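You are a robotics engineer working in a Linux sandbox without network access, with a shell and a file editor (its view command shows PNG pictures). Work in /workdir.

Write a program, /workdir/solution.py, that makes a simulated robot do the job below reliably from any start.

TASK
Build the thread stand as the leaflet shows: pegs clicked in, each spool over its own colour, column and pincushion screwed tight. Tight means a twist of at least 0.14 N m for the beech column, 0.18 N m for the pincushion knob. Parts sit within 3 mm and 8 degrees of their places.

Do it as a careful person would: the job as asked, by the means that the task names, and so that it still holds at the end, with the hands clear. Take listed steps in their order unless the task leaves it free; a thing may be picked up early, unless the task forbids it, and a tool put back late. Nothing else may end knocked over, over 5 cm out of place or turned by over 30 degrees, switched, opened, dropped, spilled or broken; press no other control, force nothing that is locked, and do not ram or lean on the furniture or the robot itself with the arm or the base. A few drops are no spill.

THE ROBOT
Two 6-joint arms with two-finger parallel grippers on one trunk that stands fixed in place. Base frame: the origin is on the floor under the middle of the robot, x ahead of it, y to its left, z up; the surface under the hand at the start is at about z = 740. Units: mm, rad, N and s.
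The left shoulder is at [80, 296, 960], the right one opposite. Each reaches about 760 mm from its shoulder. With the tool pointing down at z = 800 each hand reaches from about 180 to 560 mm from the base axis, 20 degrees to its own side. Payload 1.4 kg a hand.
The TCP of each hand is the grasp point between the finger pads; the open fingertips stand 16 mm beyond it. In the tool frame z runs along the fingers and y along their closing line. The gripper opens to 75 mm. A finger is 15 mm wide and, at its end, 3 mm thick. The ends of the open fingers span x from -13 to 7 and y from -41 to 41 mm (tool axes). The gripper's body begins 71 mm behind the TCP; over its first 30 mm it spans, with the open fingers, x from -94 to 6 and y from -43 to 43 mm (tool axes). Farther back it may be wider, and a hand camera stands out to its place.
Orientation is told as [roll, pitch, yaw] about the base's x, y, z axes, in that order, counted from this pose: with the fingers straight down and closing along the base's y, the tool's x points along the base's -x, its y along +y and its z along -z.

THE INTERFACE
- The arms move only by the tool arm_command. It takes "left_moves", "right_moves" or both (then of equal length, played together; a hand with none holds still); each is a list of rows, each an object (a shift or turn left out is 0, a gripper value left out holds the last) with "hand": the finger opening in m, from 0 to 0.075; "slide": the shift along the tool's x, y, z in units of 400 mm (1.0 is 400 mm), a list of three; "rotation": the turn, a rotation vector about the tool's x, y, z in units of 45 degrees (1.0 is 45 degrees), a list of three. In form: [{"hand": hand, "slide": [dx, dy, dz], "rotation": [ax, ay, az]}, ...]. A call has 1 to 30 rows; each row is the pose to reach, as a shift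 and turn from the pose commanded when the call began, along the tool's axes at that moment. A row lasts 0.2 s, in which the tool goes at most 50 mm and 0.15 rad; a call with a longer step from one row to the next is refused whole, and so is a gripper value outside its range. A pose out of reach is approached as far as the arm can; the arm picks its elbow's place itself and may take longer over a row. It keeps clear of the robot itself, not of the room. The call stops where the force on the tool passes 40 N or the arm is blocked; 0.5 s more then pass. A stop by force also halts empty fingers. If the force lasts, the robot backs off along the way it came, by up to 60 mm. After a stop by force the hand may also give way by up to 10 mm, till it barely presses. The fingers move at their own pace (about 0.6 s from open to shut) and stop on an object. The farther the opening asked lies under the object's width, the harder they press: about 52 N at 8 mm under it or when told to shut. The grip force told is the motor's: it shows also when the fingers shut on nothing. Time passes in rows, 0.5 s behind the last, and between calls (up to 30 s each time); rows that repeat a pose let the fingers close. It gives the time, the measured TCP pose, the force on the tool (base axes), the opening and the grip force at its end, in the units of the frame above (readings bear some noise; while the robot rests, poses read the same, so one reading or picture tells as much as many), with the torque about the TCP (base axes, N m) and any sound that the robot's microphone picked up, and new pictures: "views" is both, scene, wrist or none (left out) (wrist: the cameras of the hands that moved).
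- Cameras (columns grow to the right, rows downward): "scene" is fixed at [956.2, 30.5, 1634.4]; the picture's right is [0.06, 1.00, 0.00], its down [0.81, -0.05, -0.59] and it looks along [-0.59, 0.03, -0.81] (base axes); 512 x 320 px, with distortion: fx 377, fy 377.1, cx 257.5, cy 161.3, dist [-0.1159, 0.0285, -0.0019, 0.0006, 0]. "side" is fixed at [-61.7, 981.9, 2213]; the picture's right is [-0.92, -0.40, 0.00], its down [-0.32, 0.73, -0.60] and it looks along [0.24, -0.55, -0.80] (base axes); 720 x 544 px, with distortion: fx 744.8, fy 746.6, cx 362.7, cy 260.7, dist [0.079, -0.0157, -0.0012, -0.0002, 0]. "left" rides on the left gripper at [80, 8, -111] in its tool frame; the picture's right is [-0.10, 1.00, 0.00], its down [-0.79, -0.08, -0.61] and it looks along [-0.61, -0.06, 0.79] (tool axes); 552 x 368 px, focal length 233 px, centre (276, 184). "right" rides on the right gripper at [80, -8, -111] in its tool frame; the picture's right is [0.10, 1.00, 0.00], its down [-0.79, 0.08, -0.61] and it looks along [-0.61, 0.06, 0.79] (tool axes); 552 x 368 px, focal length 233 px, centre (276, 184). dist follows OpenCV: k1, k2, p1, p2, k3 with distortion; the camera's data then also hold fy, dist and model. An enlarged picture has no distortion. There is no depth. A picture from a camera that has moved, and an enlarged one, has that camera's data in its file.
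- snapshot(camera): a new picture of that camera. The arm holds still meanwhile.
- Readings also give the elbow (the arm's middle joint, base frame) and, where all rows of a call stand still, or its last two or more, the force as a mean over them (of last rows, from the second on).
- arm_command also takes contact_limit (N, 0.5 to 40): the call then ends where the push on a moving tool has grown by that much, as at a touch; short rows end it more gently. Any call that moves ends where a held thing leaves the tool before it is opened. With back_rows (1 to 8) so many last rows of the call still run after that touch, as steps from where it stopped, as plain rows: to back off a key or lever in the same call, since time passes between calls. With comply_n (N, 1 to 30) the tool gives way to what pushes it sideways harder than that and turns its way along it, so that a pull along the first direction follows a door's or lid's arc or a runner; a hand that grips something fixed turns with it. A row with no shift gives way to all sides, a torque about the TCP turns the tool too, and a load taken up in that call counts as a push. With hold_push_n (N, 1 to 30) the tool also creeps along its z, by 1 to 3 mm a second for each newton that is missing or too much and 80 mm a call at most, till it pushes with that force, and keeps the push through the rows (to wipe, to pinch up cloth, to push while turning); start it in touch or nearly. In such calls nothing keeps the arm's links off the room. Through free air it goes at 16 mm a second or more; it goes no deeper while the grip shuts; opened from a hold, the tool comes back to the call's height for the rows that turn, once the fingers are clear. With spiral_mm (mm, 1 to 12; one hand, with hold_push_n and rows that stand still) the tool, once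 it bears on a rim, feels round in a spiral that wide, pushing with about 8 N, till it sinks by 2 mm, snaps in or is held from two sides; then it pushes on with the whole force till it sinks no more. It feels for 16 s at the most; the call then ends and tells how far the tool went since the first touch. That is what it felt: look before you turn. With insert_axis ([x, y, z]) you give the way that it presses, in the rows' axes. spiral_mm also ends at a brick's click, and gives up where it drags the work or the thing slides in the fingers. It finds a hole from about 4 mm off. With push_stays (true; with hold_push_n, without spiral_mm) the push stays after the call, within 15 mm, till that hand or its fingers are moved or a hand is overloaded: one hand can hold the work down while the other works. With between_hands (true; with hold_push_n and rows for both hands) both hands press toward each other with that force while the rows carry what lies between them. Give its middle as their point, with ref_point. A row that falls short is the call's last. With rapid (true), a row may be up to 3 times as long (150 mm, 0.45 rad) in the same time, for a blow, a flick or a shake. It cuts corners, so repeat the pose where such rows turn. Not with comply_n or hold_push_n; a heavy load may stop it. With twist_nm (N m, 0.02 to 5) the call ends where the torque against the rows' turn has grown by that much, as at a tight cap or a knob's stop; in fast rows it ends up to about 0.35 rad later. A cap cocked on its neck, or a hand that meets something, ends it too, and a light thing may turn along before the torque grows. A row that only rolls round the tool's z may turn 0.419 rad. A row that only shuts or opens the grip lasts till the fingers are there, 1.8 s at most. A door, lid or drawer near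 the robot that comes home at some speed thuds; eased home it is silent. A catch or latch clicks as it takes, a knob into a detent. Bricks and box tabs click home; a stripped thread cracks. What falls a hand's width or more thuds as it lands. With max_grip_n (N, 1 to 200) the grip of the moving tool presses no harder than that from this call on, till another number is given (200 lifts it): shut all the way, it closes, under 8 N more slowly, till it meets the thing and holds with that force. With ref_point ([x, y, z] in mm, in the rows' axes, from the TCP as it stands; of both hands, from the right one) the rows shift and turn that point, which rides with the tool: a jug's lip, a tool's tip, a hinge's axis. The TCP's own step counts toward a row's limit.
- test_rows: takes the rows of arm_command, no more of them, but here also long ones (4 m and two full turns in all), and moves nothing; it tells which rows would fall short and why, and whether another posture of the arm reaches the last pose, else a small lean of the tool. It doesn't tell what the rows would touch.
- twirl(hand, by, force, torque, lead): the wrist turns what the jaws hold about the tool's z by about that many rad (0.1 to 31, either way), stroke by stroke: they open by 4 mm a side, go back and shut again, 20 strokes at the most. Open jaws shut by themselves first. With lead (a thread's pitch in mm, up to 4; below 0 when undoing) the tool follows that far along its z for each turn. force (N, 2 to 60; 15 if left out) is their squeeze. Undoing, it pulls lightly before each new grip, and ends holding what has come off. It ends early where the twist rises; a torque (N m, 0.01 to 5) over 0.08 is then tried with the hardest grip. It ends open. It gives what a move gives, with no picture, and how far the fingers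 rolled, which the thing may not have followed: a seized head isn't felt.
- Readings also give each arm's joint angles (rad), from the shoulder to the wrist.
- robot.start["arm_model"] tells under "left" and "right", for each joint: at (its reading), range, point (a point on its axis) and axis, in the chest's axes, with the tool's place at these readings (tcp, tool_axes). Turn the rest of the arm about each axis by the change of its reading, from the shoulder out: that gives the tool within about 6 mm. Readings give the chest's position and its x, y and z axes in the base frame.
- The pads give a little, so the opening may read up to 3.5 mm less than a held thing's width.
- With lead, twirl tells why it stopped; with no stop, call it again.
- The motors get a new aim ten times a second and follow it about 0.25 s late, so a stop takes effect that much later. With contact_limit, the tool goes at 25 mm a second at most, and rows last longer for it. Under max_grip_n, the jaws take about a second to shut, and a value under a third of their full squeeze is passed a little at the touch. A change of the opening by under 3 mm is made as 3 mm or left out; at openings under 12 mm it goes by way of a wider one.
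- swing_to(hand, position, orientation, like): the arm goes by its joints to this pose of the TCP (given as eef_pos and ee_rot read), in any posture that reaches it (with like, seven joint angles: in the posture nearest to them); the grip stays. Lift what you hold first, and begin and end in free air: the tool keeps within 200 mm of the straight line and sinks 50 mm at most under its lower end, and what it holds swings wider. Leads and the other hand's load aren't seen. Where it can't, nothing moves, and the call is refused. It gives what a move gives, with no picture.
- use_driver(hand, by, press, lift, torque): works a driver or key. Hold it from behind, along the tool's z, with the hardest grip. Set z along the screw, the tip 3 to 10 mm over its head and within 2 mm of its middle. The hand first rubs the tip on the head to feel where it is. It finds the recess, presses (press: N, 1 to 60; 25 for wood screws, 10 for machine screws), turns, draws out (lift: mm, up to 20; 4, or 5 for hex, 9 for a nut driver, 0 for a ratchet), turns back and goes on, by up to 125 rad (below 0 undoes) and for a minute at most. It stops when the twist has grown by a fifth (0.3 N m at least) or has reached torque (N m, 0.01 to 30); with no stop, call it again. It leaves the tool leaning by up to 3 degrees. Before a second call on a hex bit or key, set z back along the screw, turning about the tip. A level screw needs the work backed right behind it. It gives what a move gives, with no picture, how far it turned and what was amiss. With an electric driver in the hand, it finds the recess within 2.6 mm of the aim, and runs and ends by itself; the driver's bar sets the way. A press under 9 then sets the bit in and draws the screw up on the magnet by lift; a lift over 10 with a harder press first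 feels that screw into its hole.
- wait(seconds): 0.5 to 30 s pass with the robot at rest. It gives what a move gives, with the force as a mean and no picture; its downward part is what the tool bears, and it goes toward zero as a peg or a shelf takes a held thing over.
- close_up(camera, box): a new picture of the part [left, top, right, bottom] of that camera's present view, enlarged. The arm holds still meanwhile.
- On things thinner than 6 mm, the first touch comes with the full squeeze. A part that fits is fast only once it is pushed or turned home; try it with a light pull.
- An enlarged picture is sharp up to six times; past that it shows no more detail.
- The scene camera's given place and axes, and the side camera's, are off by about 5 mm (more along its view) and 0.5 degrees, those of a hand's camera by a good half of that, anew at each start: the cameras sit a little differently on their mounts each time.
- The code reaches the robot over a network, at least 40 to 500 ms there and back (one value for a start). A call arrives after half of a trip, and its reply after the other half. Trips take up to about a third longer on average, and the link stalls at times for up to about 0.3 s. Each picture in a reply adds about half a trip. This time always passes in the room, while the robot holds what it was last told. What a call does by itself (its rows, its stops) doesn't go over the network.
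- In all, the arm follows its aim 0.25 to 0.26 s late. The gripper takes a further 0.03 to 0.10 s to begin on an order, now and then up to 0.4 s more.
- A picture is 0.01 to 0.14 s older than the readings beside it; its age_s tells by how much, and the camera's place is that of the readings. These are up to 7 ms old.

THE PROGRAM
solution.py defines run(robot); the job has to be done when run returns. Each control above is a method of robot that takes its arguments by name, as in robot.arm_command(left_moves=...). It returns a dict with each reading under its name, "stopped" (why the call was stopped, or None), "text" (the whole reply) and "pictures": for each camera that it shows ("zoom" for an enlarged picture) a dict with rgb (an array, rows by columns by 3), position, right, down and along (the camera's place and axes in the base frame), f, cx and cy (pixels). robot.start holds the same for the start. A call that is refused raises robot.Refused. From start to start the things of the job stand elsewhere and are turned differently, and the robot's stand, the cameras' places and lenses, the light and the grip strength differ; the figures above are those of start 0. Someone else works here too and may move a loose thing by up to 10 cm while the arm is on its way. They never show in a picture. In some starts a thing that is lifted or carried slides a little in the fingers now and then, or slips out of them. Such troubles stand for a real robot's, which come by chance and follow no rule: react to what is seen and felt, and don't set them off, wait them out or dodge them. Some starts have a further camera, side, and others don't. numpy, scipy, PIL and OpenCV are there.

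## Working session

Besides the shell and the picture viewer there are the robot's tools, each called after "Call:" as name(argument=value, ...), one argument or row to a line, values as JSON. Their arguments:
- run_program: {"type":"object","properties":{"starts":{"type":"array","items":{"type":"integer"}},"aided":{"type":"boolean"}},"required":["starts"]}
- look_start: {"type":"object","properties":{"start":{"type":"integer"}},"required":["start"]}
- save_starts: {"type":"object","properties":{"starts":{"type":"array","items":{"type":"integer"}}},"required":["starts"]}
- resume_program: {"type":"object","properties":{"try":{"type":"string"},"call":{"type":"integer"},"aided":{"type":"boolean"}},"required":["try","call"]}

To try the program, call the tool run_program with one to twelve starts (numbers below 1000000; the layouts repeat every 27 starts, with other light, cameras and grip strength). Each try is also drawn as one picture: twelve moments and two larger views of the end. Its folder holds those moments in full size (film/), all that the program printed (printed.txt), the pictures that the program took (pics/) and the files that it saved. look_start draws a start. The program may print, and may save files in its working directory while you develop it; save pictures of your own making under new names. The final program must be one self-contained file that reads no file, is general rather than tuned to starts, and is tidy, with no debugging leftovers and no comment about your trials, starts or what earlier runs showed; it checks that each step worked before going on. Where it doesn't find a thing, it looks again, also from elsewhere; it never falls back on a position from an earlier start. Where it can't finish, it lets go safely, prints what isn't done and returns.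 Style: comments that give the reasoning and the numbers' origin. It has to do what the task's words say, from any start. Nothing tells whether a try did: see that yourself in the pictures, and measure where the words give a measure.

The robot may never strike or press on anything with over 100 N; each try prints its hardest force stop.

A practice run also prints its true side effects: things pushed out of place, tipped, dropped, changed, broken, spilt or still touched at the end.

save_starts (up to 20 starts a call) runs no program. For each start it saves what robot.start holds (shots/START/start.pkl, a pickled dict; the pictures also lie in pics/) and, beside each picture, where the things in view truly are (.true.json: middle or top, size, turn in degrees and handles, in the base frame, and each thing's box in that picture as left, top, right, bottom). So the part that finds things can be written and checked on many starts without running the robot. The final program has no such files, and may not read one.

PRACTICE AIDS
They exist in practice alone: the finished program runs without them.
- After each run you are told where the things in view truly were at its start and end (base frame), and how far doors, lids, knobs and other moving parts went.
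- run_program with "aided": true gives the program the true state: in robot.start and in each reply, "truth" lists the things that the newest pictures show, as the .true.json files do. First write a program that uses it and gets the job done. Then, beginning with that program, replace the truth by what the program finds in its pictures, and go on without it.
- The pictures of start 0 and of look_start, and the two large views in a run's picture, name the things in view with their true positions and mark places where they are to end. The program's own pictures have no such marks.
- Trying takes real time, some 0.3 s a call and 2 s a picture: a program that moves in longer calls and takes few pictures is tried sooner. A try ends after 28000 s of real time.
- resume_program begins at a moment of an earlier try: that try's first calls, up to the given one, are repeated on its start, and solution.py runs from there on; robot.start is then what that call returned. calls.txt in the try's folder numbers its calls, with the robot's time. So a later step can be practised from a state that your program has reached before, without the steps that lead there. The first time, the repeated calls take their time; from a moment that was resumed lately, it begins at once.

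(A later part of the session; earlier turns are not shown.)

Call:
run_program(
  starts=[54,55,57,58,59,62,63,64,66,71,75,79],
)

```text
start 54: the program ran to its end; ended at 1828 s after 893 calls; force stops 0; side effects: none; picture: runs/032_start54/film.png
truly, at the start (base frame, mm): thread stand base middle [443.0, 80.0, 760.0], turned 92.0 degrees; cotton spool middle [465.0, -230.0, 764.0], turned 163.0 degrees; cotton spool middle [432.0, -153.0, 764.0], turned 121.0 degrees; cotton spool middle [553.0, -238.0, 764.0], turned 16.0 degrees; cotton spool middle [560.0, -297.0, 764.0], turned -127.0 degrees; cotton spool middle [348.0, -185.0, 764.0], turned 80.0 degrees; bobbin shelf middle [536.0, 305.0, 757.0], turned -68.0 degrees; pink bobbin middle [386.0, -108.0, 758.0], turned -173.0 degrees; pink bobbin middle [416.0, -326.0, 750.0], turned -180.0 degrees; pink bobbin middle [334.0, -301.0, 750.0], turned -86.0 degrees; beech column middle [547.0, 435.0, 796.0], turned -88.0 degrees; spool peg middle [347.0, 434.0, 780.0], turned -88.0 degrees; spool peg middle [350.0, 349.0, 780.0], turned -88.0 degrees; spool peg middle [352.0, 265.0, 780.0], turned -88.0 degrees; spool peg middle [428.0, 397.0, 780.0], turned -88.0 degrees; spool peg middle [431.0, 307.0, 780.0], turned -88.0 degrees
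truly, at the end (base frame, mm): thread stand base middle [443.0, 80.0, 760.0], turned 92.0 degrees; cotton spool middle [505.0, 82.0, 803.0], turned -130.0 degrees; cotton spool middle [460.0, 139.0, 803.0], turned 150.0 degrees; cotton spool middle [391.0, 115.0, 803.0], turned 50.0 degrees; cotton spool middle [394.0, 42.0, 803.0], turned -90.0 degrees; cotton spool middle [464.0, 21.0, 804.0], turned 90.0 degrees; bobbin shelf middle [443.0, 81.0, 849.0], turned -148.0 degrees; pink bobbin middle [459.0, 111.0, 849.0], turned -116.0 degrees; pink bobbin middle [461.0, 51.0, 849.0], turned -133.0 degrees; pink bobbin middle [408.0, 79.0, 849.0], turned -32.0 degrees; beech column middle [443.0, 80.0, 818.0], turned -128.0 degrees; spool peg middle [461.0, 140.0, 798.0], turned -80.0 degrees; spool peg middle [505.0, 82.0, 797.0], turned -128.0 degrees; spool peg middle [464.0, 22.0, 798.0], turned -110.0 degrees; spool peg middle [394.0, 42.0, 798.0], turned 171.0 degrees; spool peg middle [392.0, 115.0, 798.0], turned -42.0 degrees
The column is tight at 0.51 N m after 4.1 turns.
The pincushion is tight at 0.51 N m after 6.1 turns.
The thread stand is built.

start 55: the program ran to its end; ended at 2034 s after 1014 calls; force stops 0; side effects: none; picture: runs/032_start55/film.png
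truly, at the start (base frame, mm): thread stand base middle [505.0, 45.0, 760.0], turned -86.0 degrees; cotton spool middle [510.0, -274.0, 764.0], turned -140.0 degrees; cotton spool middle [344.0, -111.0, 760.0], turned -165.0 degrees; cotton spool middle [606.0, -296.0, 764.0], turned 179.0 degrees; cotton spool middle [382.0, -245.0, 764.0], turned 37.0 degrees; cotton spool middle [386.0, -329.0, 764.0], turned 167.0 degrees; bobbin shelf middle [594.0, 278.0, 757.0], turned -68.0 degrees; pink bobbin middle [536.0, -198.0, 750.0], turned 144.0 degrees; pink bobbin middle [579.0, -229.0, 750.0], turned -164.0 degrees; pink bobbin middle [548.0, -354.0, 750.0], turned 1.0 degrees; beech column middle [606.0, 408.0, 796.0], turned -88.0 degrees; spool peg middle [406.0, 408.0, 780.0], turned -88.0 degrees; spool peg middle [408.0, 323.0, 780.0], turned -88.0 degrees; spool peg middle [410.0, 238.0, 780.0], turned -88.0 degrees; spool peg middle [487.0, 370.0, 780.0], turned -88.0 degrees; spool peg middle [489.0, 280.0, 780.0], turned -88.0 degrees
truly, at the end (base frame, mm): thread stand base middle [504.0, 45.0, 760.0], turned -86.0 degrees; cotton spool middle [443.0, 41.0, 803.0], turned -111.0 degrees; cotton spool middle [489.0, -16.0, 803.0], turned 166.0 degrees; cotton spool middle [556.0, 12.0, 803.0], turned -128.0 degrees; cotton spool middle [552.0, 84.0, 804.0], turned 38.0 degrees; cotton spool middle [481.0, 103.0, 803.0], turned 165.0 degrees; bobbin shelf middle [505.0, 46.0, 849.0], turned -85.0 degrees; pink bobbin middle [485.0, 75.0, 849.0], turned 161.0 degrees; pink bobbin middle [540.0, 49.0, 849.0], turned -139.0 degrees; pink bobbin middle [490.0, 15.0, 849.0], turned 61.0 degrees; beech column middle [504.0, 45.0, 818.0], turned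 -129.0 degrees; spool peg middle [482.0, 102.0, 798.0], turned -97.0 degrees; spool peg middle [552.0, 84.0, 798.0], turned -109.0 degrees; spool peg middle [557.0, 12.0, 798.0], turned -107.0 degrees; spool peg middle [442.0, 41.0, 797.0], turned -170.0 degrees; spool peg middle [489.0, -15.0, 798.0], turned -114.0 degrees
The column is tight at 0.39 N m after 4.2 turns.
The base isn't where it was expected; looking for it.
Setback: the base has been found again.
The pincushion is tight at 0.63 N m after 4.2 turns.
The thread stand is built.

start 57: the program ran to its end; ended at 2030 s after 960 calls; force stops 1, the hardest at 46 N; side effects: none; picture: runs/032_start57/film.png
truly, at the start (base frame, mm): thread stand base middle [498.0, 3.0, 760.0], turned 45.0 degrees; cotton spool middle [466.0, -316.0, 764.0], turned 103.0 degrees; cotton spool middle [531.0, -177.0, 764.0], turned -64.0 degrees; cotton spool middle [547.0, -234.0, 764.0], turned 59.0 degrees; cotton spool middle [499.0, -372.0, 764.0], turned 19.0 degrees; cotton spool middle [395.0, -329.0, 764.0], turned -7.0 degrees; bobbin shelf middle [587.0, 260.0, 757.0], turned -72.0 degrees; pink bobbin middle [658.0, -179.0, 754.0], turned 154.0 degrees; pink bobbin middle [619.0, -327.0, 750.0], turned 73.0 degrees; pink bobbin middle [479.0, -272.0, 750.0], turned -80.0 degrees; beech column middle [607.0, 389.0, 796.0], turned -92.0 degrees; spool peg middle [407.0, 402.0, 780.0], turned -92.0 degrees; spool peg middle [404.0, 317.0, 780.0], turned -92.0 degrees; spool peg middle [401.0, 232.0, 780.0], turned -92.0 degrees; spool peg middle [486.0, 359.0, 780.0], turned -92.0 degrees; spool peg middle [482.0, 269.0, 780.0], turned -92.0 degrees
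truly, at the end (base frame, mm): thread stand base middle [498.0, 2.0, 760.0], turned 13.0 degrees; cotton spool middle [511.0, -58.0, 803.0], turned 90.0 degrees; cotton spool middle [559.0, -4.0, 803.0], turned -61.0 degrees; cotton spool middle [521.0, 60.0, 803.0], turned -8.0 degrees; cotton spool middle [450.0, 43.0, 803.0], turned 13.0 degrees; cotton spool middle [444.0, -30.0, 803.0], turned 27.0 degrees; bobbin shelf middle [497.0, 1.0, 849.0], turned -108.0 degrees; pink bobbin middle [530.0, -9.0, 849.0], turned 74.0 degrees; pink bobbin middle [472.0, -22.0, 849.0], turned 108.0 degrees; pink bobbin middle [490.0, 35.0, 849.0], turned -38.0 degrees; beech column middle [498.0, 2.0, 818.0], turned -170.0 degrees; spool peg middle [451.0, 43.0, 798.0], turned 113.0 degrees; spool peg middle [444.0, -29.0, 798.0], turned -161.0 degrees; spool peg middle [511.0, -58.0, 798.0], turned -146.0 degrees; spool peg middle [559.0, -3.0, 798.0], turned -179.0 degrees; spool peg middle [522.0, 59.0, 798.0], turned -122.0 degrees
The column is tight at 0.71 N m after 4.0 turns.
Setback: the left arm was stopped: stopped in row 2 (left hand): the force on the tool passed its limit at 46 N (the readings are from after the stop); the commanded pose is now the measured one.
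The green spool isn't where it was expected; looking for it.
Setback: the green spool has turned up elsewhere.
Setback: the left arm was stopped: stopped in row 10 (left hand): the held thing left the tool; the commanded pose is now the measured one.
The shelf isn't where it was expected; looking for it.
Setback: the shelf has turned up elsewhere.
The pincushion is tight at 0.70 N m after 6.2 turns.
The thread stand is built.

start 58: the program ran to its end; ended at 1721 s after 894 calls; force stops 0; side effects: none; picture: runs/032_start58/film.png
truly, at the start (base frame, mm): thread stand base middle [327.0, 115.0, 760.0], turned -33.0 degrees; cotton spool middle [401.0, -178.0, 764.0], turned -170.0 degrees; cotton spool middle [460.0, -110.0, 764.0], turned 169.0 degrees; cotton spool middle [517.0, -187.0, 764.0], turned -104.0 degrees; cotton spool middle [274.0, -192.0, 764.0], turned 149.0 degrees; cotton spool middle [335.0, -258.0, 764.0], turned -136.0 degrees; bobbin shelf middle [498.0, 384.0, 757.0], turned -67.0 degrees; pink bobbin middle [528.0, 41.0, 746.0], turned 92.0 degrees; pink bobbin middle [353.0, -170.0, 750.0], turned -80.0 degrees; pink bobbin middle [419.0, -269.0, 750.0], turned -123.0 degrees; beech column middle [506.0, 515.0, 796.0], turned -87.0 degrees; spool peg middle [306.0, 509.0, 780.0], turned -87.0 degrees; spool peg middle [310.0, 424.0, 780.0], turned -87.0 degrees; spool peg middle [315.0, 339.0, 780.0], turned -87.0 degrees; spool peg middle [388.0, 473.0, 780.0], turned -87.0 degrees; spool peg middle [393.0, 383.0, 780.0], turned -87.0 degrees
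truly, at the end (base frame, mm): thread stand base middle [327.0, 115.0, 760.0], turned -34.0 degrees; cotton spool middle [293.0, 62.0, 803.0], turned -129.0 degrees; cotton spool middle [365.0, 66.0, 803.0], turned -178.0 degrees; cotton spool middle [385.0, 136.0, 803.0], turned 172.0 degrees; cotton spool middle [324.0, 177.0, 803.0], turned -148.0 degrees; cotton spool middle [267.0, 131.0, 803.0], turned -68.0 degrees; bobbin shelf middle [326.0, 115.0, 849.0], turned -154.0 degrees; pink bobbin middle [345.0, 143.0, 849.0], turned 171.0 degrees; pink bobbin middle [341.0, 84.0, 849.0], turned -52.0 degrees; pink bobbin middle [292.0, 117.0, 849.0], turned -87.0 degrees; beech column middle [327.0, 115.0, 818.0], turned -156.0 degrees; spool peg middle [267.0, 131.0, 798.0], turned 135.0 degrees; spool peg middle [365.0, 66.0, 798.0], turned -149.0 degrees; spool peg middle [292.0, 63.0, 798.0], turned -156.0 degrees; spool peg middle [385.0, 137.0, 798.0], turned -146.0 degrees; spool peg middle [324.0, 177.0, 798.0], turned -91.0 degrees
The column is tight at 0.46 N m after 4.1 turns.
The green spool isn't where it was expected; looking for it.
Setback: the green spool has turned up elsewhere.
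The pincushion is tight at 0.61 N m after 6.1 turns.
The thread stand is built.

start 59: the program ran to its end; ended at 1868 s after 839 calls; force stops 0; side effects: none; picture: runs/032_start59/film.png
truly, at the start (base frame, mm): thread stand base middle [422.0, 17.0, 760.0], turned 168.0 degrees; cotton spool middle [547.0, -296.0, 764.0], turned 139.0 degrees; cotton spool middle [405.0, -127.0, 760.0], turned 122.0 degrees; cotton spool middle [439.0, -379.0, 764.0], turned -35.0 degrees; cotton spool middle [591.0, -361.0, 764.0], turned 129.0 degrees; cotton spool middle [390.0, -310.0, 764.0], turned -77.0 degrees; bobbin shelf middle [596.0, 273.0, 757.0], turned -69.0 degrees; pink bobbin middle [623.0, -52.0, 746.0], turned -4.0 degrees; pink bobbin middle [498.0, -281.0, 750.0], turned -67.0 degrees; pink bobbin middle [532.0, -240.0, 750.0], turned 113.0 degrees; beech column middle [610.0, 403.0, 796.0], turned -89.0 degrees; spool peg middle [410.0, 405.0, 780.0], turned -89.0 degrees; spool peg middle [411.0, 320.0, 780.0], turned -89.0 degrees; spool peg middle [412.0, 235.0, 780.0], turned -89.0 degrees; spool peg middle [490.0, 366.0, 780.0], turned -89.0 degrees; spool peg middle [491.0, 276.0, 780.0], turned -89.0 degrees
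truly, at the end (base frame, mm): thread stand base middle [421.0, 18.0, 760.0], turned 168.0 degrees; cotton spool middle [434.0, 78.0, 803.0], turned -170.0 degrees; cotton spool middle [368.0, 48.0, 803.0], turned -176.0 degrees; cotton spool middle [376.0, -25.0, 803.0], turned 21.0 degrees; cotton spool middle [447.0, -40.0, 803.0], turned 173.0 degrees; cotton spool middle [483.0, 24.0, 803.0], turned -32.0 degrees; bobbin shelf middle [422.0, 17.0, 849.0], turned -72.0 degrees; pink bobbin middle [415.0, -18.0, 849.0], turned 18.0 degrees; pink bobbin middle [396.0, 39.0, 849.0], turned 11.0 degrees; pink bobbin middle [455.0, 26.0, 849.0], turned 143.0 degrees; beech column middle [421.0, 18.0, 818.0], turned -145.0 degrees; spool peg middle [375.0, -24.0, 798.0], turned -178.0 degrees; spool peg middle [368.0, 48.0, 798.0], turned 158.0 degrees; spool peg middle [483.0, 24.0, 797.0], turned -113.0 degrees; spool peg middle [447.0, -39.0, 798.0], turned -134.0 degrees; spool peg middle [434.0, 78.0, 798.0], turned -93.0 degrees
The column is tight at 0.40 N m after 4.1 turns.
The pincushion is tight at 0.58 N m after 6.1 turns.
The thread stand is built.

start 62: the program ran to its end; ended at 1707 s after 926 calls; force stops 0; side effects: none; picture: runs/032_start62/film.png
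truly, at the start (base frame, mm): thread stand base middle [518.0, -75.0, 760.0], turned -104.0 degrees; cotton spool middle [565.0, -337.0, 764.0], turned -94.0 degrees; cotton spool middle [373.0, -291.0, 764.0], turned -115.0 degrees; cotton spool middle [452.0, -437.0, 764.0], turned 161.0 degrees; cotton spool middle [477.0, -368.0, 764.0], turned 175.0 degrees; cotton spool middle [396.0, -459.0, 764.0], turned -92.0 degrees; bobbin shelf middle [619.0, 149.0, 757.0], turned -70.0 degrees; pink bobbin middle [367.0, -182.0, 746.0], turned -57.0 degrees; pink bobbin middle [606.0, -341.0, 758.0], turned -92.0 degrees; pink bobbin middle [531.0, -418.0, 750.0], turned -6.0 degrees; beech column middle [635.0, 279.0, 796.0], turned -90.0 degrees; spool peg middle [435.0, 286.0, 780.0], turned -90.0 degrees; spool peg middle [435.0, 201.0, 780.0], turned -90.0 degrees; spool peg middle [434.0, 116.0, 780.0], turned -90.0 degrees; spool peg middle [515.0, 245.0, 780.0], turned -90.0 degrees; spool peg middle [514.0, 155.0, 780.0], turned -90.0 degrees
truly, at the end (base frame, mm): thread stand base middle [518.0, -75.0, 760.0], turned -105.0 degrees; cotton spool middle [458.0, -60.0, 803.0], turned -101.0 degrees; cotton spool middle [484.0, -128.0, 803.0], turned -59.0 degrees; cotton spool middle [556.0, -123.0, 803.0], turned 163.0 degrees; cotton spool middle [575.0, -52.0, 803.0], turned -135.0 degrees; cotton spool middle [514.0, -14.0, 803.0], turned -10.0 degrees; bobbin shelf middle [517.0, -75.0, 849.0], turned -105.0 degrees; pink bobbin middle [550.0, -84.0, 849.0], turned -44.0 degrees; pink bobbin middle [493.0, -100.0, 849.0], turned -70.0 degrees; pink bobbin middle [508.0, -41.0, 849.0], turned 67.0 degrees; beech column middle [518.0, -75.0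, 818.0], turned -130.0 degrees; spool peg middle [575.0, -52.0, 798.0], turned -148.0 degrees; spool peg middle [484.0, -127.0, 797.0], turned -125.0 degrees; spool peg middle [557.0, -123.0, 798.0], turned -109.0 degrees; spool peg middle [514.0, -13.0, 798.0], turned -117.0 degrees; spool peg middle [458.0, -59.0, 798.0], turned -140.0 degrees
The column is tight at 0.28 N m after 4.1 turns.
The pincushion is tight at 0.56 N m after 6.1 turns.
The thread stand is built.

start 63: the program ran to its end; ended at 1775 s after 854 calls; force stops 0; side effects: none; picture: runs/032_start63/film.png
truly, at the start (base frame, mm): thread stand base middle [311.0, 113.0, 760.0], turned -12.0 degrees; cotton spool middle [389.0, -133.0, 764.0], turned 62.0 degrees; cotton spool middle [457.0, -101.0, 764.0], turned 107.0 degrees; cotton spool middle [378.0, -204.0, 764.0], turned -17.0 degrees; cotton spool middle [364.0, -271.0, 764.0], turned -164.0 degrees; cotton spool middle [294.0, -280.0, 764.0], turned 18.0 degrees; bobbin shelf middle [467.0, 332.0, 757.0], turned -69.0 degrees; pink bobbin middle [390.0, -75.0, 750.0], turned -62.0 degrees; pink bobbin middle [278.0, -159.0, 750.0], turned 63.0 degrees; pink bobbin middle [425.0, -199.0, 758.0], turned -93.0 degrees; beech column middle [480.0, 463.0, 796.0], turned -89.0 degrees; spool peg middle [280.0, 464.0, 780.0], turned -89.0 degrees; spool peg middle [281.0, 379.0, 780.0], turned -89.0 degrees; spool peg middle [283.0, 294.0, 780.0], turned -89.0 degrees; spool peg middle [360.0, 425.0, 780.0], turned -89.0 degrees; spool peg middle [362.0, 335.0, 780.0], turned -89.0 degrees
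truly, at the end (base frame, mm): thread stand base middle [311.0, 113.0, 760.0], turned -12.0 degrees; cotton spool middle [298.0, 52.0, 803.0], turned 21.0 degrees; cotton spool middle [365.0, 83.0, 803.0], turned 148.0 degrees; cotton spool middle [357.0, 155.0, 803.0], turned -5.0 degrees; cotton spool middle [286.0, 169.0, 804.0], turned -127.0 degrees; cotton spool middle [250.0, 106.0, 803.0], turned 52.0 degrees; bobbin shelf middle [311.0, 113.0, 849.0], turned -134.0 degrees; pink bobbin middle [319.0, 147.0, 849.0], turned -29.0 degrees; pink bobbin middle [278.0, 103.0, 849.0], turned 25.0 degrees; pink bobbin middle [336.0, 89.0, 849.0], turned -40.0 degrees; beech column middle [311.0, 113.0, 818.0], turned -143.0 degrees; spool peg middle [357.0, 154.0, 798.0], turned -179.0 degrees; spool peg middle [365.0, 82.0, 798.0], turned 172.0 degrees; spool peg middle [299.0, 52.0, 798.0], turned -87.0 degrees; spool peg middle [286.0, 169.0, 798.0], turned -98.0 degrees; spool peg middle [250.0, 106.0, 798.0], turned -175.0 degrees
The column is tight at 0.40 N m after 4.1 turns.
The blue spool isn't where it was expected; looking for it.
Setback: the blue spool has turned up elsewhere.
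The pincushion isn't where it was expected; looking for it.
Setback: the pincushion has turned up elsewhere.
The pincushion is tight at 0.82 N m after 6.2 turns.
The thread stand is built.

start 64: the program ran to its end; ended at 2091 s after 928 calls; force stops 0; side effects: none; picture: runs/032_start64/film.png
truly, at the start (base frame, mm): thread stand base middle [427.0, -64.0, 760.0], turned -12.0 degrees; cotton spool middle [490.0, -285.0, 764.0], turned -90.0 degrees; cotton spool middle [396.0, -218.0, 764.0], turned -147.0 degrees; cotton spool middle [429.0, -366.0, 764.0], turned -157.0 degrees; cotton spool middle [548.0, -421.0, 764.0], turned 81.0 degrees; cotton spool middle [425.0, -423.0, 764.0], turned -173.0 degrees; bobbin shelf middle [619.0, 169.0, 757.0], turned -67.0 degrees; pink bobbin middle [656.0, -182.0, 750.0], turned -169.0 degrees; pink bobbin middle [546.0, -294.0, 750.0], turned 104.0 degrees; pink bobbin middle [611.0, -366.0, 750.0], turned 79.0 degrees; beech column middle [628.0, 300.0, 796.0], turned -87.0 degrees; spool peg middle [428.0, 295.0, 780.0], turned -87.0 degrees; spool peg middle [432.0, 211.0, 780.0], turned -87.0 degrees; spool peg middle [436.0, 126.0, 780.0], turned -87.0 degrees; spool peg middle [510.0, 259.0, 780.0], turned -87.0 degrees; spool peg middle [514.0, 169.0, 780.0], turned -87.0 degrees
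truly, at the end (base frame, mm): thread stand base middle [426.0, -63.0, 760.0], turned -12.0 degrees; cotton spool middle [412.0, -124.0, 804.0], turned -102.0 degrees; cotton spool middle [480.0, -95.0, 803.0], turned -137.0 degrees; cotton spool middle [472.0, -22.0, 804.0], turned 169.0 degrees; cotton spool middle [402.0, -7.0, 803.0], turned 147.0 degrees; cotton spool middle [364.0, -70.0, 803.0], turned -138.0 degrees; bobbin shelf middle [427.0, -63.0, 849.0], turned -133.0 degrees; pink bobbin middle [435.0, -29.0, 849.0], turned -5.0 degrees; pink bobbin middle [453.0, -87.0, 849.0], turned 115.0 degrees; pink bobbin middle [394.0, -73.0, 849.0], turned 148.0 degrees; beech column middle [426.0, -63.0, 818.0], turned -133.0 degrees; spool peg middle [401.0, -6.0, 798.0], turned -80.0 degrees; spool peg middle [365.0, -69.0, 798.0], turned -146.0 degrees; spool peg middle [480.0, -94.0, 798.0], turned -88.0 degrees; spool peg middle [413.0, -124.0, 799.0], turned -100.0 degrees; spool peg middle [473.0, -22.0, 798.0], turned -110.0 degrees
The column is tight at 0.62 N m after 4.1 turns.
Setback: the fingers didn't get the bobbin.
The pincushion isn't where it was expected; looking for it.
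Setback: the pincushion has turned up elsewhere.
The pincushion is tight at 0.66 N m after 6.1 turns.
The thread stand is built.

start 66: the program ran to its end; ended at 1975 s after 706 calls; force stops 0; side effects: none; picture: runs/032_start66/film.png
truly, at the start (base frame, mm): thread stand base middle [321.0, -3.0, 760.0], turned -36.0 degrees; cotton spool middle [280.0, -239.0, 764.0], turned -87.0 degrees; cotton spool middle [325.0, -196.0, 764.0], turned -28.0 degrees; cotton spool middle [380.0, -353.0, 764.0], turned -167.0 degrees; cotton spool middle [471.0, -300.0, 764.0], turned -60.0 degrees; cotton spool middle [319.0, -359.0, 764.0], turned 41.0 degrees; bobbin shelf middle [479.0, 259.0, 757.0], turned -70.0 degrees; pink bobbin middle [209.0, -212.0, 750.0], turned 175.0 degrees; pink bobbin middle [339.0, -299.0, 750.0], turned -127.0 degrees; pink bobbin middle [373.0, -247.0, 750.0], turned -168.0 degrees; beech column middle [493.0, 389.0, 796.0], turned -90.0 degrees; spool peg middle [293.0, 393.0, 780.0], turned -90.0 degrees; spool peg middle [294.0, 308.0, 780.0], turned -90.0 degrees; spool peg middle [294.0, 223.0, 780.0], turned -90.0 degrees; spool peg middle [373.0, 353.0, 780.0], turned -90.0 degrees; spool peg middle [374.0, 263.0, 780.0], turned -90.0 degrees
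truly, at the end (base frame, mm): thread stand base middle [321.0, -3.0, 760.0], turned -36.0 degrees; cotton spool middle [284.0, -54.0, 803.0], turned -174.0 degrees; cotton spool middle [253.0, -249.0, 764.0], turned -31.0 degrees; cotton spool middle [380.0, 16.0, 803.0], turned -107.0 degrees; cotton spool middle [320.0, 58.0, 803.0], turned -11.0 degrees; cotton spool middle [263.0, 15.0, 803.0], turned 152.0 degrees; bobbin shelf middle [479.0, 259.0, 757.0], turned -70.0 degrees; pink bobbin middle [209.0, -212.0, 750.0], turned 175.0 degrees; pink bobbin middle [339.0, -299.0, 750.0], turned -127.0 degrees; pink bobbin middle [373.0, -247.0, 750.0], turned -168.0 degrees; beech column middle [321.0, -3.0, 818.0], turned 154.0 degrees; spool peg middle [358.0, -53.0, 798.0], turned 148.0 degrees; spool peg middle [285.0, -54.0, 798.0], turned 155.0 degrees; spool peg middle [380.0, 16.0, 798.0], turned -80.0 degrees; spool peg middle [321.0, 59.0, 798.0], turned -111.0 degrees; spool peg middle [262.0, 15.0, 798.0], turned 178.0 degrees
The column is tight at 0.22 N m after 4.1 turns.
The yellow spool isn't where it was expected; looking for it.
Setback: no yellow spool can be found.
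Not done: yellow spool, shelf, bobbin, bobbin, bobbin, pincushion.

start 71: the program ran to its end; ended at 1707 s after 834 calls; force stops 0; side effects: none; picture: runs/032_start71/film.png
truly, at the start (base frame, mm): thread stand base middle [349.0, -93.0, 760.0], turned -135.0 degrees; cotton spool middle [476.0, -370.0, 764.0], turned 89.0 degrees; cotton spool middle [441.0, -264.0, 764.0], turned 19.0 degrees; cotton spool middle [373.0, -439.0, 764.0], turned -5.0 degrees; cotton spool middle [422.0, -431.0, 764.0], turned -58.0 degrees; cotton spool middle [477.0, -472.0, 764.0], turned 157.0 degrees; bobbin shelf middle [571.0, 148.0, 757.0], turned -71.0 degrees; pink bobbin middle [507.0, -225.0, 750.0], turned 166.0 degrees; pink bobbin middle [481.0, -418.0, 750.0], turned -180.0 degrees; pink bobbin middle [574.0, -370.0, 750.0], turned -77.0 degrees; beech column middle [589.0, 278.0, 796.0], turned -91.0 degrees; spool peg middle [390.0, 288.0, 780.0], turned -91.0 degrees; spool peg middle [387.0, 203.0, 780.0], turned -91.0 degrees; spool peg middle [385.0, 118.0, 780.0], turned -91.0 degrees; spool peg middle [469.0, 246.0, 780.0], turned -91.0 degrees; spool peg middle [466.0, 156.0, 780.0], turned -91.0 degrees
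truly, at the end (base frame, mm): thread stand base middle [349.0, -93.0, 760.0], turned -135.0 degrees; cotton spool middle [305.0, -50.0, 803.0], turned 135.0 degrees; cotton spool middle [293.0, -121.0, 803.0], turned 49.0 degrees; cotton spool middle [358.0, -154.0, 803.0], turned 8.0 degrees; cotton spool middle [410.0, -103.0, 803.0], turned -2.0 degrees; cotton spool middle [377.0, -38.0, 803.0], turned -148.0 degrees; bobbin shelf middle [348.0, -93.0, 849.0], turned -15.0 degrees; pink bobbin middle [314.0, -102.0, 849.0], turned 102.0 degrees; pink bobbin middle [357.0, -60.0, 849.0], turned -52.0 degrees; pink bobbin middle [372.0, -118.0, 849.0], turned -57.0 degrees; beech column middle [349.0, -93.0, 818.0], turned -153.0 degrees; spool peg middle [377.0, -38.0, 798.0], turned -80.0 degrees; spool peg middle [410.0, -102.0, 798.0], turned -108.0 degrees; spool peg middle [305.0, -49.0, 798.0], turned 171.0 degrees; spool peg middle [359.0, -154.0, 798.0], turned 180.0 degrees; spool peg middle [294.0, -121.0, 798.0], turned -132.0 degrees
The column is tight at 0.39 N m after 4.1 turns.
The red spool isn't where it was expected; looking for it.
Setback: the red spool has turned up elsewhere.
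The pincushion is tight at 0.49 N m after 6.1 turns.
The thread stand is built.

start 75: the program ran to its end; ended at 1846 s after 912 calls; force stops 0; side effects: none; picture: runs/032_start75/film.png
truly, at the start (base frame, mm): thread stand base middle [510.0, -3.0, 760.0], turned -13.0 degrees; cotton spool middle [469.0, -321.0, 764.0], turned -149.0 degrees; cotton spool middle [492.0, -184.0, 764.0], turned -110.0 degrees; cotton spool middle [479.0, -377.0, 764.0], turned 85.0 degrees; cotton spool middle [378.0, -241.0, 764.0], turned 136.0 degrees; cotton spool middle [407.0, -333.0, 764.0], turned 10.0 degrees; bobbin shelf middle [586.0, 260.0, 757.0], turned -67.0 degrees; pink bobbin middle [603.0, -172.0, 750.0], turned 75.0 degrees; pink bobbin middle [538.0, -324.0, 750.0], turned -1.0 degrees; pink bobbin middle [553.0, -258.0, 750.0], turned 76.0 degrees; beech column middle [594.0, 391.0, 796.0], turned -87.0 degrees; spool peg middle [394.0, 384.0, 780.0], turned -87.0 degrees; spool peg middle [398.0, 300.0, 780.0], turned -87.0 degrees; spool peg middle [403.0, 215.0, 780.0], turned -87.0 degrees; spool peg middle [476.0, 349.0, 780.0], turned -87.0 degrees; spool peg middle [481.0, 259.0, 780.0], turned -87.0 degrees
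truly, at the end (base frame, mm): thread stand base middle [510.0, -3.0, 760.0], turned -13.0 degrees; cotton spool middle [496.0, -64.0, 803.0], turned -94.0 degrees; cotton spool middle [563.0, -35.0, 804.0], turned -61.0 degrees; cotton spool middle [558.0, 38.0, 803.0], turned 86.0 degrees; cotton spool middle [486.0, 54.0, 803.0], turned 152.0 degrees; cotton spool middle [449.0, -8.0, 803.0], turned 25.0 degrees; bobbin shelf middle [510.0, -4.0, 849.0], turned -133.0 degrees; pink bobbin middle [535.0, -27.0, 849.0], turned 111.0 degrees; pink bobbin middle [477.0, -14.0, 849.0], turned 26.0 degrees; pink bobbin middle [517.0, 31.0, 849.0], turned 80.0 degrees; beech column middle [510.0, -3.0, 818.0], turned -150.0 degrees; spool peg middle [486.0, 54.0, 798.0], turned -81.0 degrees; spool peg middle [496.0, -63.0, 798.0], turned -106.0 degrees; spool peg middle [563.0, -35.0, 798.0], turned -98.0 degrees; spool peg middle [557.0, 38.0, 798.0], turned -134.0 degrees; spool peg middle [449.0, -8.0, 798.0], turned -149.0 degrees
The column is tight at 0.77 N m after 4.1 turns.
The pincushion is tight at 0.73 N m after 6.2 turns.
The thread stand is built.

start 79: the program ran to its end; ended at 1787 s after 916 calls; force stops 0; side effects: none; picture: runs/032_start79/film.png
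truly, at the start (base frame, mm): thread stand base middle [507.0, 51.0, 760.0], turned -78.0 degrees; cotton spool middle [383.0, -311.0, 764.0], turned 172.0 degrees; cotton spool middle [427.0, -153.0, 764.0], turned -108.0 degrees; cotton spool middle [523.0, -316.0, 764.0], turned 34.0 degrees; cotton spool middle [440.0, -258.0, 764.0], turned 70.0 degrees; cotton spool middle [389.0, -257.0, 764.0], turned 89.0 degrees; bobbin shelf middle [619.0, 301.0, 757.0], turned -68.0 degrees; pink bobbin middle [500.0, -118.0, 750.0], turned -143.0 degrees; pink bobbin middle [485.0, -232.0, 750.0], turned -62.0 degrees; pink bobbin middle [565.0, -240.0, 758.0], turned -89.0 degrees; beech column middle [630.0, 432.0, 796.0], turned -88.0 degrees; spool peg middle [430.0, 430.0, 780.0], turned -88.0 degrees; spool peg middle [432.0, 345.0, 780.0], turned -88.0 degrees; spool peg middle [435.0, 260.0, 780.0], turned -88.0 degrees; spool peg middle [511.0, 393.0, 780.0], turned -88.0 degrees; spool peg middle [514.0, 303.0, 780.0], turned -88.0 degrees
truly, at the end (base frame, mm): thread stand base middle [508.0, 55.0, 760.0], turned -126.0 degrees; cotton spool middle [458.0, 91.0, 803.0], turned 166.0 degrees; cotton spool middle [457.0, 19.0, 803.0], turned -124.0 degrees; cotton spool middle [526.0, -5.0, 803.0], turned 14.0 degrees; cotton spool middle [569.0, 54.0, 804.0], turned 115.0 degrees; cotton spool middle [527.0, 114.0, 803.0], turned 16.0 degrees; bobbin shelf middle [507.0, 54.0, 849.0], turned -127.0 degrees; pink bobbin middle [511.0, 88.0, 849.0], turned 176.0 degrees; pink bobbin middle [535.0, 33.0, 849.0], turned -63.0 degrees; pink bobbin middle [475.0, 40.0, 849.0], turned -81.0 degrees; beech column middle [508.0, 55.0, 818.0], turned 178.0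 degrees; spool peg middle [458.0, 92.0, 798.0], turned 123.0 degrees; spool peg middle [527.0, 114.0, 798.0], turned -114.0 degrees; spool peg middle [526.0, -4.0, 798.0], turned -166.0 degrees; spool peg middle [457.0, 19.0, 798.0], turned -171.0 degrees; spool peg middle [570.0, 54.0, 798.0], turned -171.0 degrees
The column is tight at 0.67 N m after 4.0 turns.
The pincushion is tight at 0.83 N m after 6.2 turns.
The thread stand is built.
```

```bash
cd /workdir && cp -r src src_032 && grep -n "yellow\|confirm\|SETBACK\|hunted\|found" runs/032_start66/notes.txt | cut -c1-150 | head -70
```

```text
22:found peg [357.4 264.9 746.5] 
23:found peg [273.9 395.  746.9] 
24:found peg [356.1 354.3 747. ] 
25:found shelf [463.  260.1 742.2] 
26:found bobbin [ 317.4 -301.5  742.8] 
27:found column [478.1 390.8 742.6] 
28:found blue spool [ 453.3 -303.8  743. ] 
29:found bobbin [ 351.6 -249.9  742.9] 
30:found pincushion [ 456.8 -376.   744. ] 
31:found red spool [ 259.5 -240.5  742.9] 
32:found white spool [ 297.3 -361.7  742.9] 
33:found green spool [ 361.7 -356.6  743. ] 
34:found yellow spool [ 303.5 -198.4  743. ] 
35:     #23 confirm peg sup 0.73 cov 1.00 [ 2.7 -1.7 -4.3] [0.5 0.6 0.1] 
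38:hunted peg [277.2 225.1 746.5] 0.0 
39:     #25 confirm peg sup 0.67 cov 1.00 [ 3.   0.2 -4.9] [ 0.1 -0.3 -0. ] 
42:hunted peg [276.8 310.7 746.7] 8.537736462515939e-07 
43:     #27 confirm bobbin sup 0.66 cov 1.00 [-0.4 -2.7 -3.1] [-11.8  -1.9  65.1] 
45:hunted bobbin [ 187.8 -215.1  745.3] 7.548692346009919 
400:     #164 spot yellow spool sup 0.00 cov 0.84 [24.1 -3.3  0.4] [-0. -0. -0.] 
401:PRINT The yellow spool isn't where it was expected; looking for it.
402:     #167 confirm yellow spool sup 0.68 cov 1.00 [ 0.8 -1.6  1.6] [ 1.  -0.9 -0. ] 
405:     #193 confirm yellow spool sup 0.69 cov 1.00 [-0.3 -2.4  1.8] [ 0.4 -1.2 -2. ] 
408:PRINT Setback: no yellow spool can be found.
409:SETBACK no yellow spool can be found call 586 t=1384 real 2669
410:     #201 confirm yellow spool sup 0.69 cov 1.00 [1.6 0.9 1.5] [ 0.8 -1.2 -0. ] 
413:     #221 confirm yellow spool sup 0.70 cov 1.00 [-0.  -2.4  2.2] [ 0.8 -1.  -0. ] 
416:PRINT Setback: no yellow spool can be found.
417:SETBACK no yellow spool can be found call 646 t=1667 real 3063
418:     #247 confirm yellow spool sup 0.70 cov 1.00 [ 0.4 -1.8  1.6] [ 0.8 -1.2  1.3] 
421:PRINT Setback: no yellow spool can be found.
422:SETBACK no yellow spool can be found call 702 t=1931 real 3416
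423:PRINT Not done: yellow spool, shelf, bobbin, bobbin, bobbin, pincushion.
```

```bash
cd /workdir && grep -n -B14 -A8 "46 N" runs/032_start57/notes.txt | cut -c1-190 | head -60; grep -n -B8 -A6 "base isn't" runs/032_start55/notes.txt | cut -c1-190
```

```text
174-   pressed 8 [ 1.7  2.1 -4.5] [-4.7 -2.7 10.4] False
175-   pressed 11 [ 2.4  0.7 -5.3] [-3.1 -0.8 14. ] False
176-      !! 274 heard: snap
177-   pressed 14 [ 2.4  1.5 -9.6] [-3.1 -1.9 15.3] True
178-     #66 base base sup 0.72 cov 0.68 [-1.1  0.4 -0.4] [ 0.   0.  -0.1] 
179-     #67 inspect peg sup 0.70 cov 1.00 [ 0.9  0.6 -0.3] [ 0.3 -1.  -0. ] 
180-   excess 0.23609891563959662
181-PRINT The peg is on.
182-PLAN peg call 279 t=639 real 1442 [(np.float64(0.4), 'left', 10), (np.float64(0.5), 'left', np.float64(0.0)), (np.float64(0.8), 'left', 20), (np.float64(1.4), 'left', 30)]
183-     #68 spot peg sup 0.78 cov 1.00 [ 2.5 -0.1  1.4] [ 0.6  0.6 -0. ] 
184-      new slots peg True
185-   down [-2.3 -0.5 -3.1] [-0.4  0.6 -0.1]
186-     #69 spot peg sup 0.81 cov 0.87 [-3.7  0.2  3.5] [0.5 1.  6.1] 
187-   aimed [-2.1  1.  -5.4] [-0.5  1.  -4.7]
188:      !! 291 stopped in row 2 (left hand): the force on the tool passed its limit at 46 N (the readings are from after the stop); the commanded pose is now the measured one
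189:PRINT Setback: the left arm was stopped: stopped in row 2 (left hand): the force on the tool passed its limit at 46 N (the readings are from after the stop); the commanded pose is now th
190:SETBACK the left arm was stopped: stopped in row 2 (left hand): the force on the tool passed its limit at 46 N (the readings are from after the stop); the commanded pose is now the measu
191-PLAN peg call 295 t=677 real 1488 [(np.float64(0.2), 'left', 10), (np.float64(0.2), 'left', np.float64(0.0)), (np.float64(0.5), 'left', 20), (np.float64(1.1), 'left', 30)]
192-     #70 spot peg sup 0.74 cov 1.00 [ 1.1 -1.2  0.2] [ 0.4  0.5 -0.1] 
193-      new slots peg True
194-   down [ 0.3  1.3 -0.5] [-0.2 -0.3  0. ]
195-     #71 spot peg sup 0.79 cov 1.00 [-1.4  0.1  1.7] [0.2 0.5 2.2] 
196-   aimed [-2.   1.3 -2.3] [-0.5  0.4 -2. ]
197-   shut peg 7.0
198-     #72 held peg sup 0.63 cov 0.44 [ 0.8 -0.1 -1.2] [0.1 2.6 0.3] 
651-   shut pincushion 38.7
652-   piece [-1.5 -0.2  1.2] [0.  0.4 0.7] z 887.8 F [ 7.4 -8.   7.7] Mz 0.17 w 38.7 lag [  9   8  57  17 -38 -25]
653-   piece [-0.9  0.2  1.8] [0.3 0.2 0.8] z 888.5 F [-8.5  3.4  7.8] Mz 0.15 w 38.7 lag [ 11  77  24  65 -29 -24]
654-   piece [-0.8  1.7  1.3] [0.5 0.1 0.7] z 887.9 F [-12.8   4.6   7.4] Mz 0.10 w 38.7 lag [  9  80  14  62 -11 -20]
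655-   piece [-0.9  1.7  1.3] [1.  0.2 0.3] z 887.9 F [-16.4   5.2   5.7] Mz 0.06 w 38.7 lag [ 11  72  25  21   0 -15]
656-     #300 base base sup 0.29 cov 0.70 [ 0.1  0.  -0.5] [-1.8  1.  -0.4] 
657-      new slots base False
658-      REJECTED base
659:PRINT The base isn't where it was expected; looking for it.
660-     #301 find base sup 0.40 cov 1.00 [-0.7  3.5 -0.1] [-0.7  0.7  0.6] 
661-   orient [ 29.  70.  87. 106.  70.]
662-      new slots base True
663-PRINT Setback: the base has been found again.
664-SETBACK the base has been found again call 890 t=1726 real 3642
665-   strokes left [ 30.  30. -90.]
```

```bash
cd /workdir && sed -n 398,422p runs/032_start66/notes.txt | cut -c1-150; python3 vw.py 032_start66 167 168 169 032_start57 69 032_start55 300 301; awk '$1>=282 && $1<=295' runs/032_start57/plays.txt | cut -c1-220; awk '$1>=283 && $1<=295' runs/032_start57/texts.txt | cut -c1-220
```

```text
PRINT The white spool is on.
PLAN spool call 518 t=1099 real 2224 [(np.float64(0.0), 'right', np.float64(0.0))]
     #164 spot yellow spool sup 0.00 cov 0.84 [24.1 -3.3  0.4] [-0. -0. -0.] 
PRINT The yellow spool isn't where it was expected; looking for it.
     #167 confirm yellow spool sup 0.68 cov 1.00 [ 0.8 -1.6  1.6] [ 1.  -0.9 -0. ] 
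      new slots spool True
     #168 spot spool sup 0.55 cov 1.00 [-0.6  2.7  0.3] [ 0.5 -0.1 -0. ] 
     #193 confirm yellow spool sup 0.69 cov 1.00 [-0.3 -2.4  1.8] [ 0.4 -1.2 -2. ] 
      new slots spool True
     #194 spot spool sup 0.56 cov 1.00 [-0.6  2.5  0.3] [ 0.5 -0.1  0. ] 
PRINT Setback: no yellow spool can be found.
SETBACK no yellow spool can be found call 586 t=1384 real 2669
     #201 confirm yellow spool sup 0.69 cov 1.00 [1.6 0.9 1.5] [ 0.8 -1.2 -0. ] 
      new slots spool True
     #202 spot spool sup 0.51 cov 1.00 [0.6 1.5 0.4] [ 1.4 -0.7 -0. ] 
     #221 confirm yellow spool sup 0.70 cov 1.00 [-0.  -2.4  2.2] [ 0.8 -1.  -0. ] 
      new slots spool True
     #222 spot spool sup 0.51 cov 1.00 [0.7 1.  0.3] [ 1.3 -0.8  0. ] 
PRINT Setback: no yellow spool can be found.
SETBACK no yellow spool can be found call 646 t=1667 real 3063
     #247 confirm yellow spool sup 0.70 cov 1.00 [ 0.4 -1.8  1.6] [ 0.8 -1.2  1.3] 
      new slots spool True
     #248 spot spool sup 0.52 cov 1.00 [-0.   1.   0.8] [ 1.3 -0.7 -0. ] 
PRINT Setback: no yellow spool can be found.
SETBACK no yellow spool can be found call 702 t=1931 real 3416
(368, 552, 3)
282 l glide travel 24 688.6 155.4 1655.8 1318.4 10.3 11.0 | -628.7 -24.1 652.9 -1142.0 -40.8 -58.8 | -627.0 -11.8 650.6 -1137.7 -46.6 -60.3 | 3.5 1.0 -1.2
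284 l glide line 14 61.7 143.6 2306.4 180.7 -36.3 -49.3 | -7.2 171.4 74.3 -260.3 11.8 9.4 | -5.0 179.6 76.0 -259.3 4.6 8.9 | 2.4 1.2 -1.1
286 l kick aim 3 56.6 323.2 2382.4 -78.5 -31.7 -40.5 | 0.0 -18.0 0.0 9.4 0.0 0.0 | 0.2 -33.6 -1.2 4.0 0.4 -0.0 | -0.4 0.1 2.1
287 l kick aim 3 56.8 289.6 2381.2 -74.5 -31.3 -40.5 | 0.0 16.1 0.0 0.0 0.0 0.0 | -0.8 34.3 0.9 1.7 2.6 0.4 | 3.2 0.8 -3.0
288 l kick aim 3 56.0 323.9 2382.1 -72.8 -28.7 -40.2 | 0.0 -18.6 0.0 0.0 0.0 0.0 | 3.6 -36.8 -0.0 -2.2 -4.3 -0.6 | -2.2 -1.1 3.3
289 l kick aim 3 59.6 287.1 2382.1 -75.0 -33.0 -40.8 | 0.0 18.4 0.0 0.0 0.0 0.0 | 0.1 36.7 -0.5 2.5 2.1 -0.2 | 3.2 -0.6 -3.9
290 l relax shut 2 59.7 323.7 2381.6 -72.5 -30.9 -41.0 | 0.0 0.0 0.0 0.0 0.0 0.0 | -0.4 -0.4 1.0 -2.7 -1.1 0.2 | 1.6 -0.8 0.4
291 l relax shut 4 59.3 323.3 2382.6 -75.3 -32.1 -40.7 | 0.0 0.0 0.0 0.0 0.0 0.0 | -0.0 -16.2 -0.4 29.9 4.0 0.8 | -0.4 0.2 1.5
293 l relax recover 2 59.7 306.9 2382.2 -45.2 -28.1 -40.1 | -0.4 0.2 0.0 -0.2 -0.0 0.2 | 0.0 0.0 0.0 0.0 0.0 0.0 | 0.2 -0.1 -0.2
294 l relax withdraw 4 59.7 306.9 2382.2 -45.2 -28.1 -40.1 | 0.0 0.0 0.0 0.0 0.0 0.0 | -1.0 0.0 0.0 -0.0 -0.4 -1.1 | 0.2 -0.2 -0.5
295 l glide line 21 58.7 306.9 2382.2 -45.2 -28.5 -41.2 | 3.4 -292.8 -242.6 535.6 -1.6 -3.0 | -2.4 -296.9 -246.9 535.6 1.9 2.3 | -0.1 -0.1 0.8
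283 1460.1 close_up [] t=None None | 
284 1464.6 arm_command [14] t=659.6 None | 
285 1465.6 close_up [] t=None None | 
286 1467.1 arm_command [3] t=661.4 None | 
287 1468.4 arm_command [3] t=662.8 None | 
288 1469.9 arm_command [3] t=664.1 None | 
289 1471.0 arm_command [3] t=665.5 None | 
290 1472.1 arm_command [2] t=666.7 None | 
291 1474.5 arm_command [4] t=667.8 stopped in row 2 (left hand): the force on the tool passed its limit at 46 N (the readings are from after the stop); the commanded pose is now the measured one | stops so far: 1, the ha
292 1476.5 swing_to [] t=668.7 None | stops so far: 1, the hardest at 46 N
293 1478.9 arm_command [2] t=669.9 None | stops so far: 1, the hardest at 46 N
294 1481.7 arm_command [4] t=671.6 None | stops so far: 1, the hardest at 46 N
295 1486.7 arm_command [21] t=676.6 None | stops so far: 1, the hardest at 46 N
```

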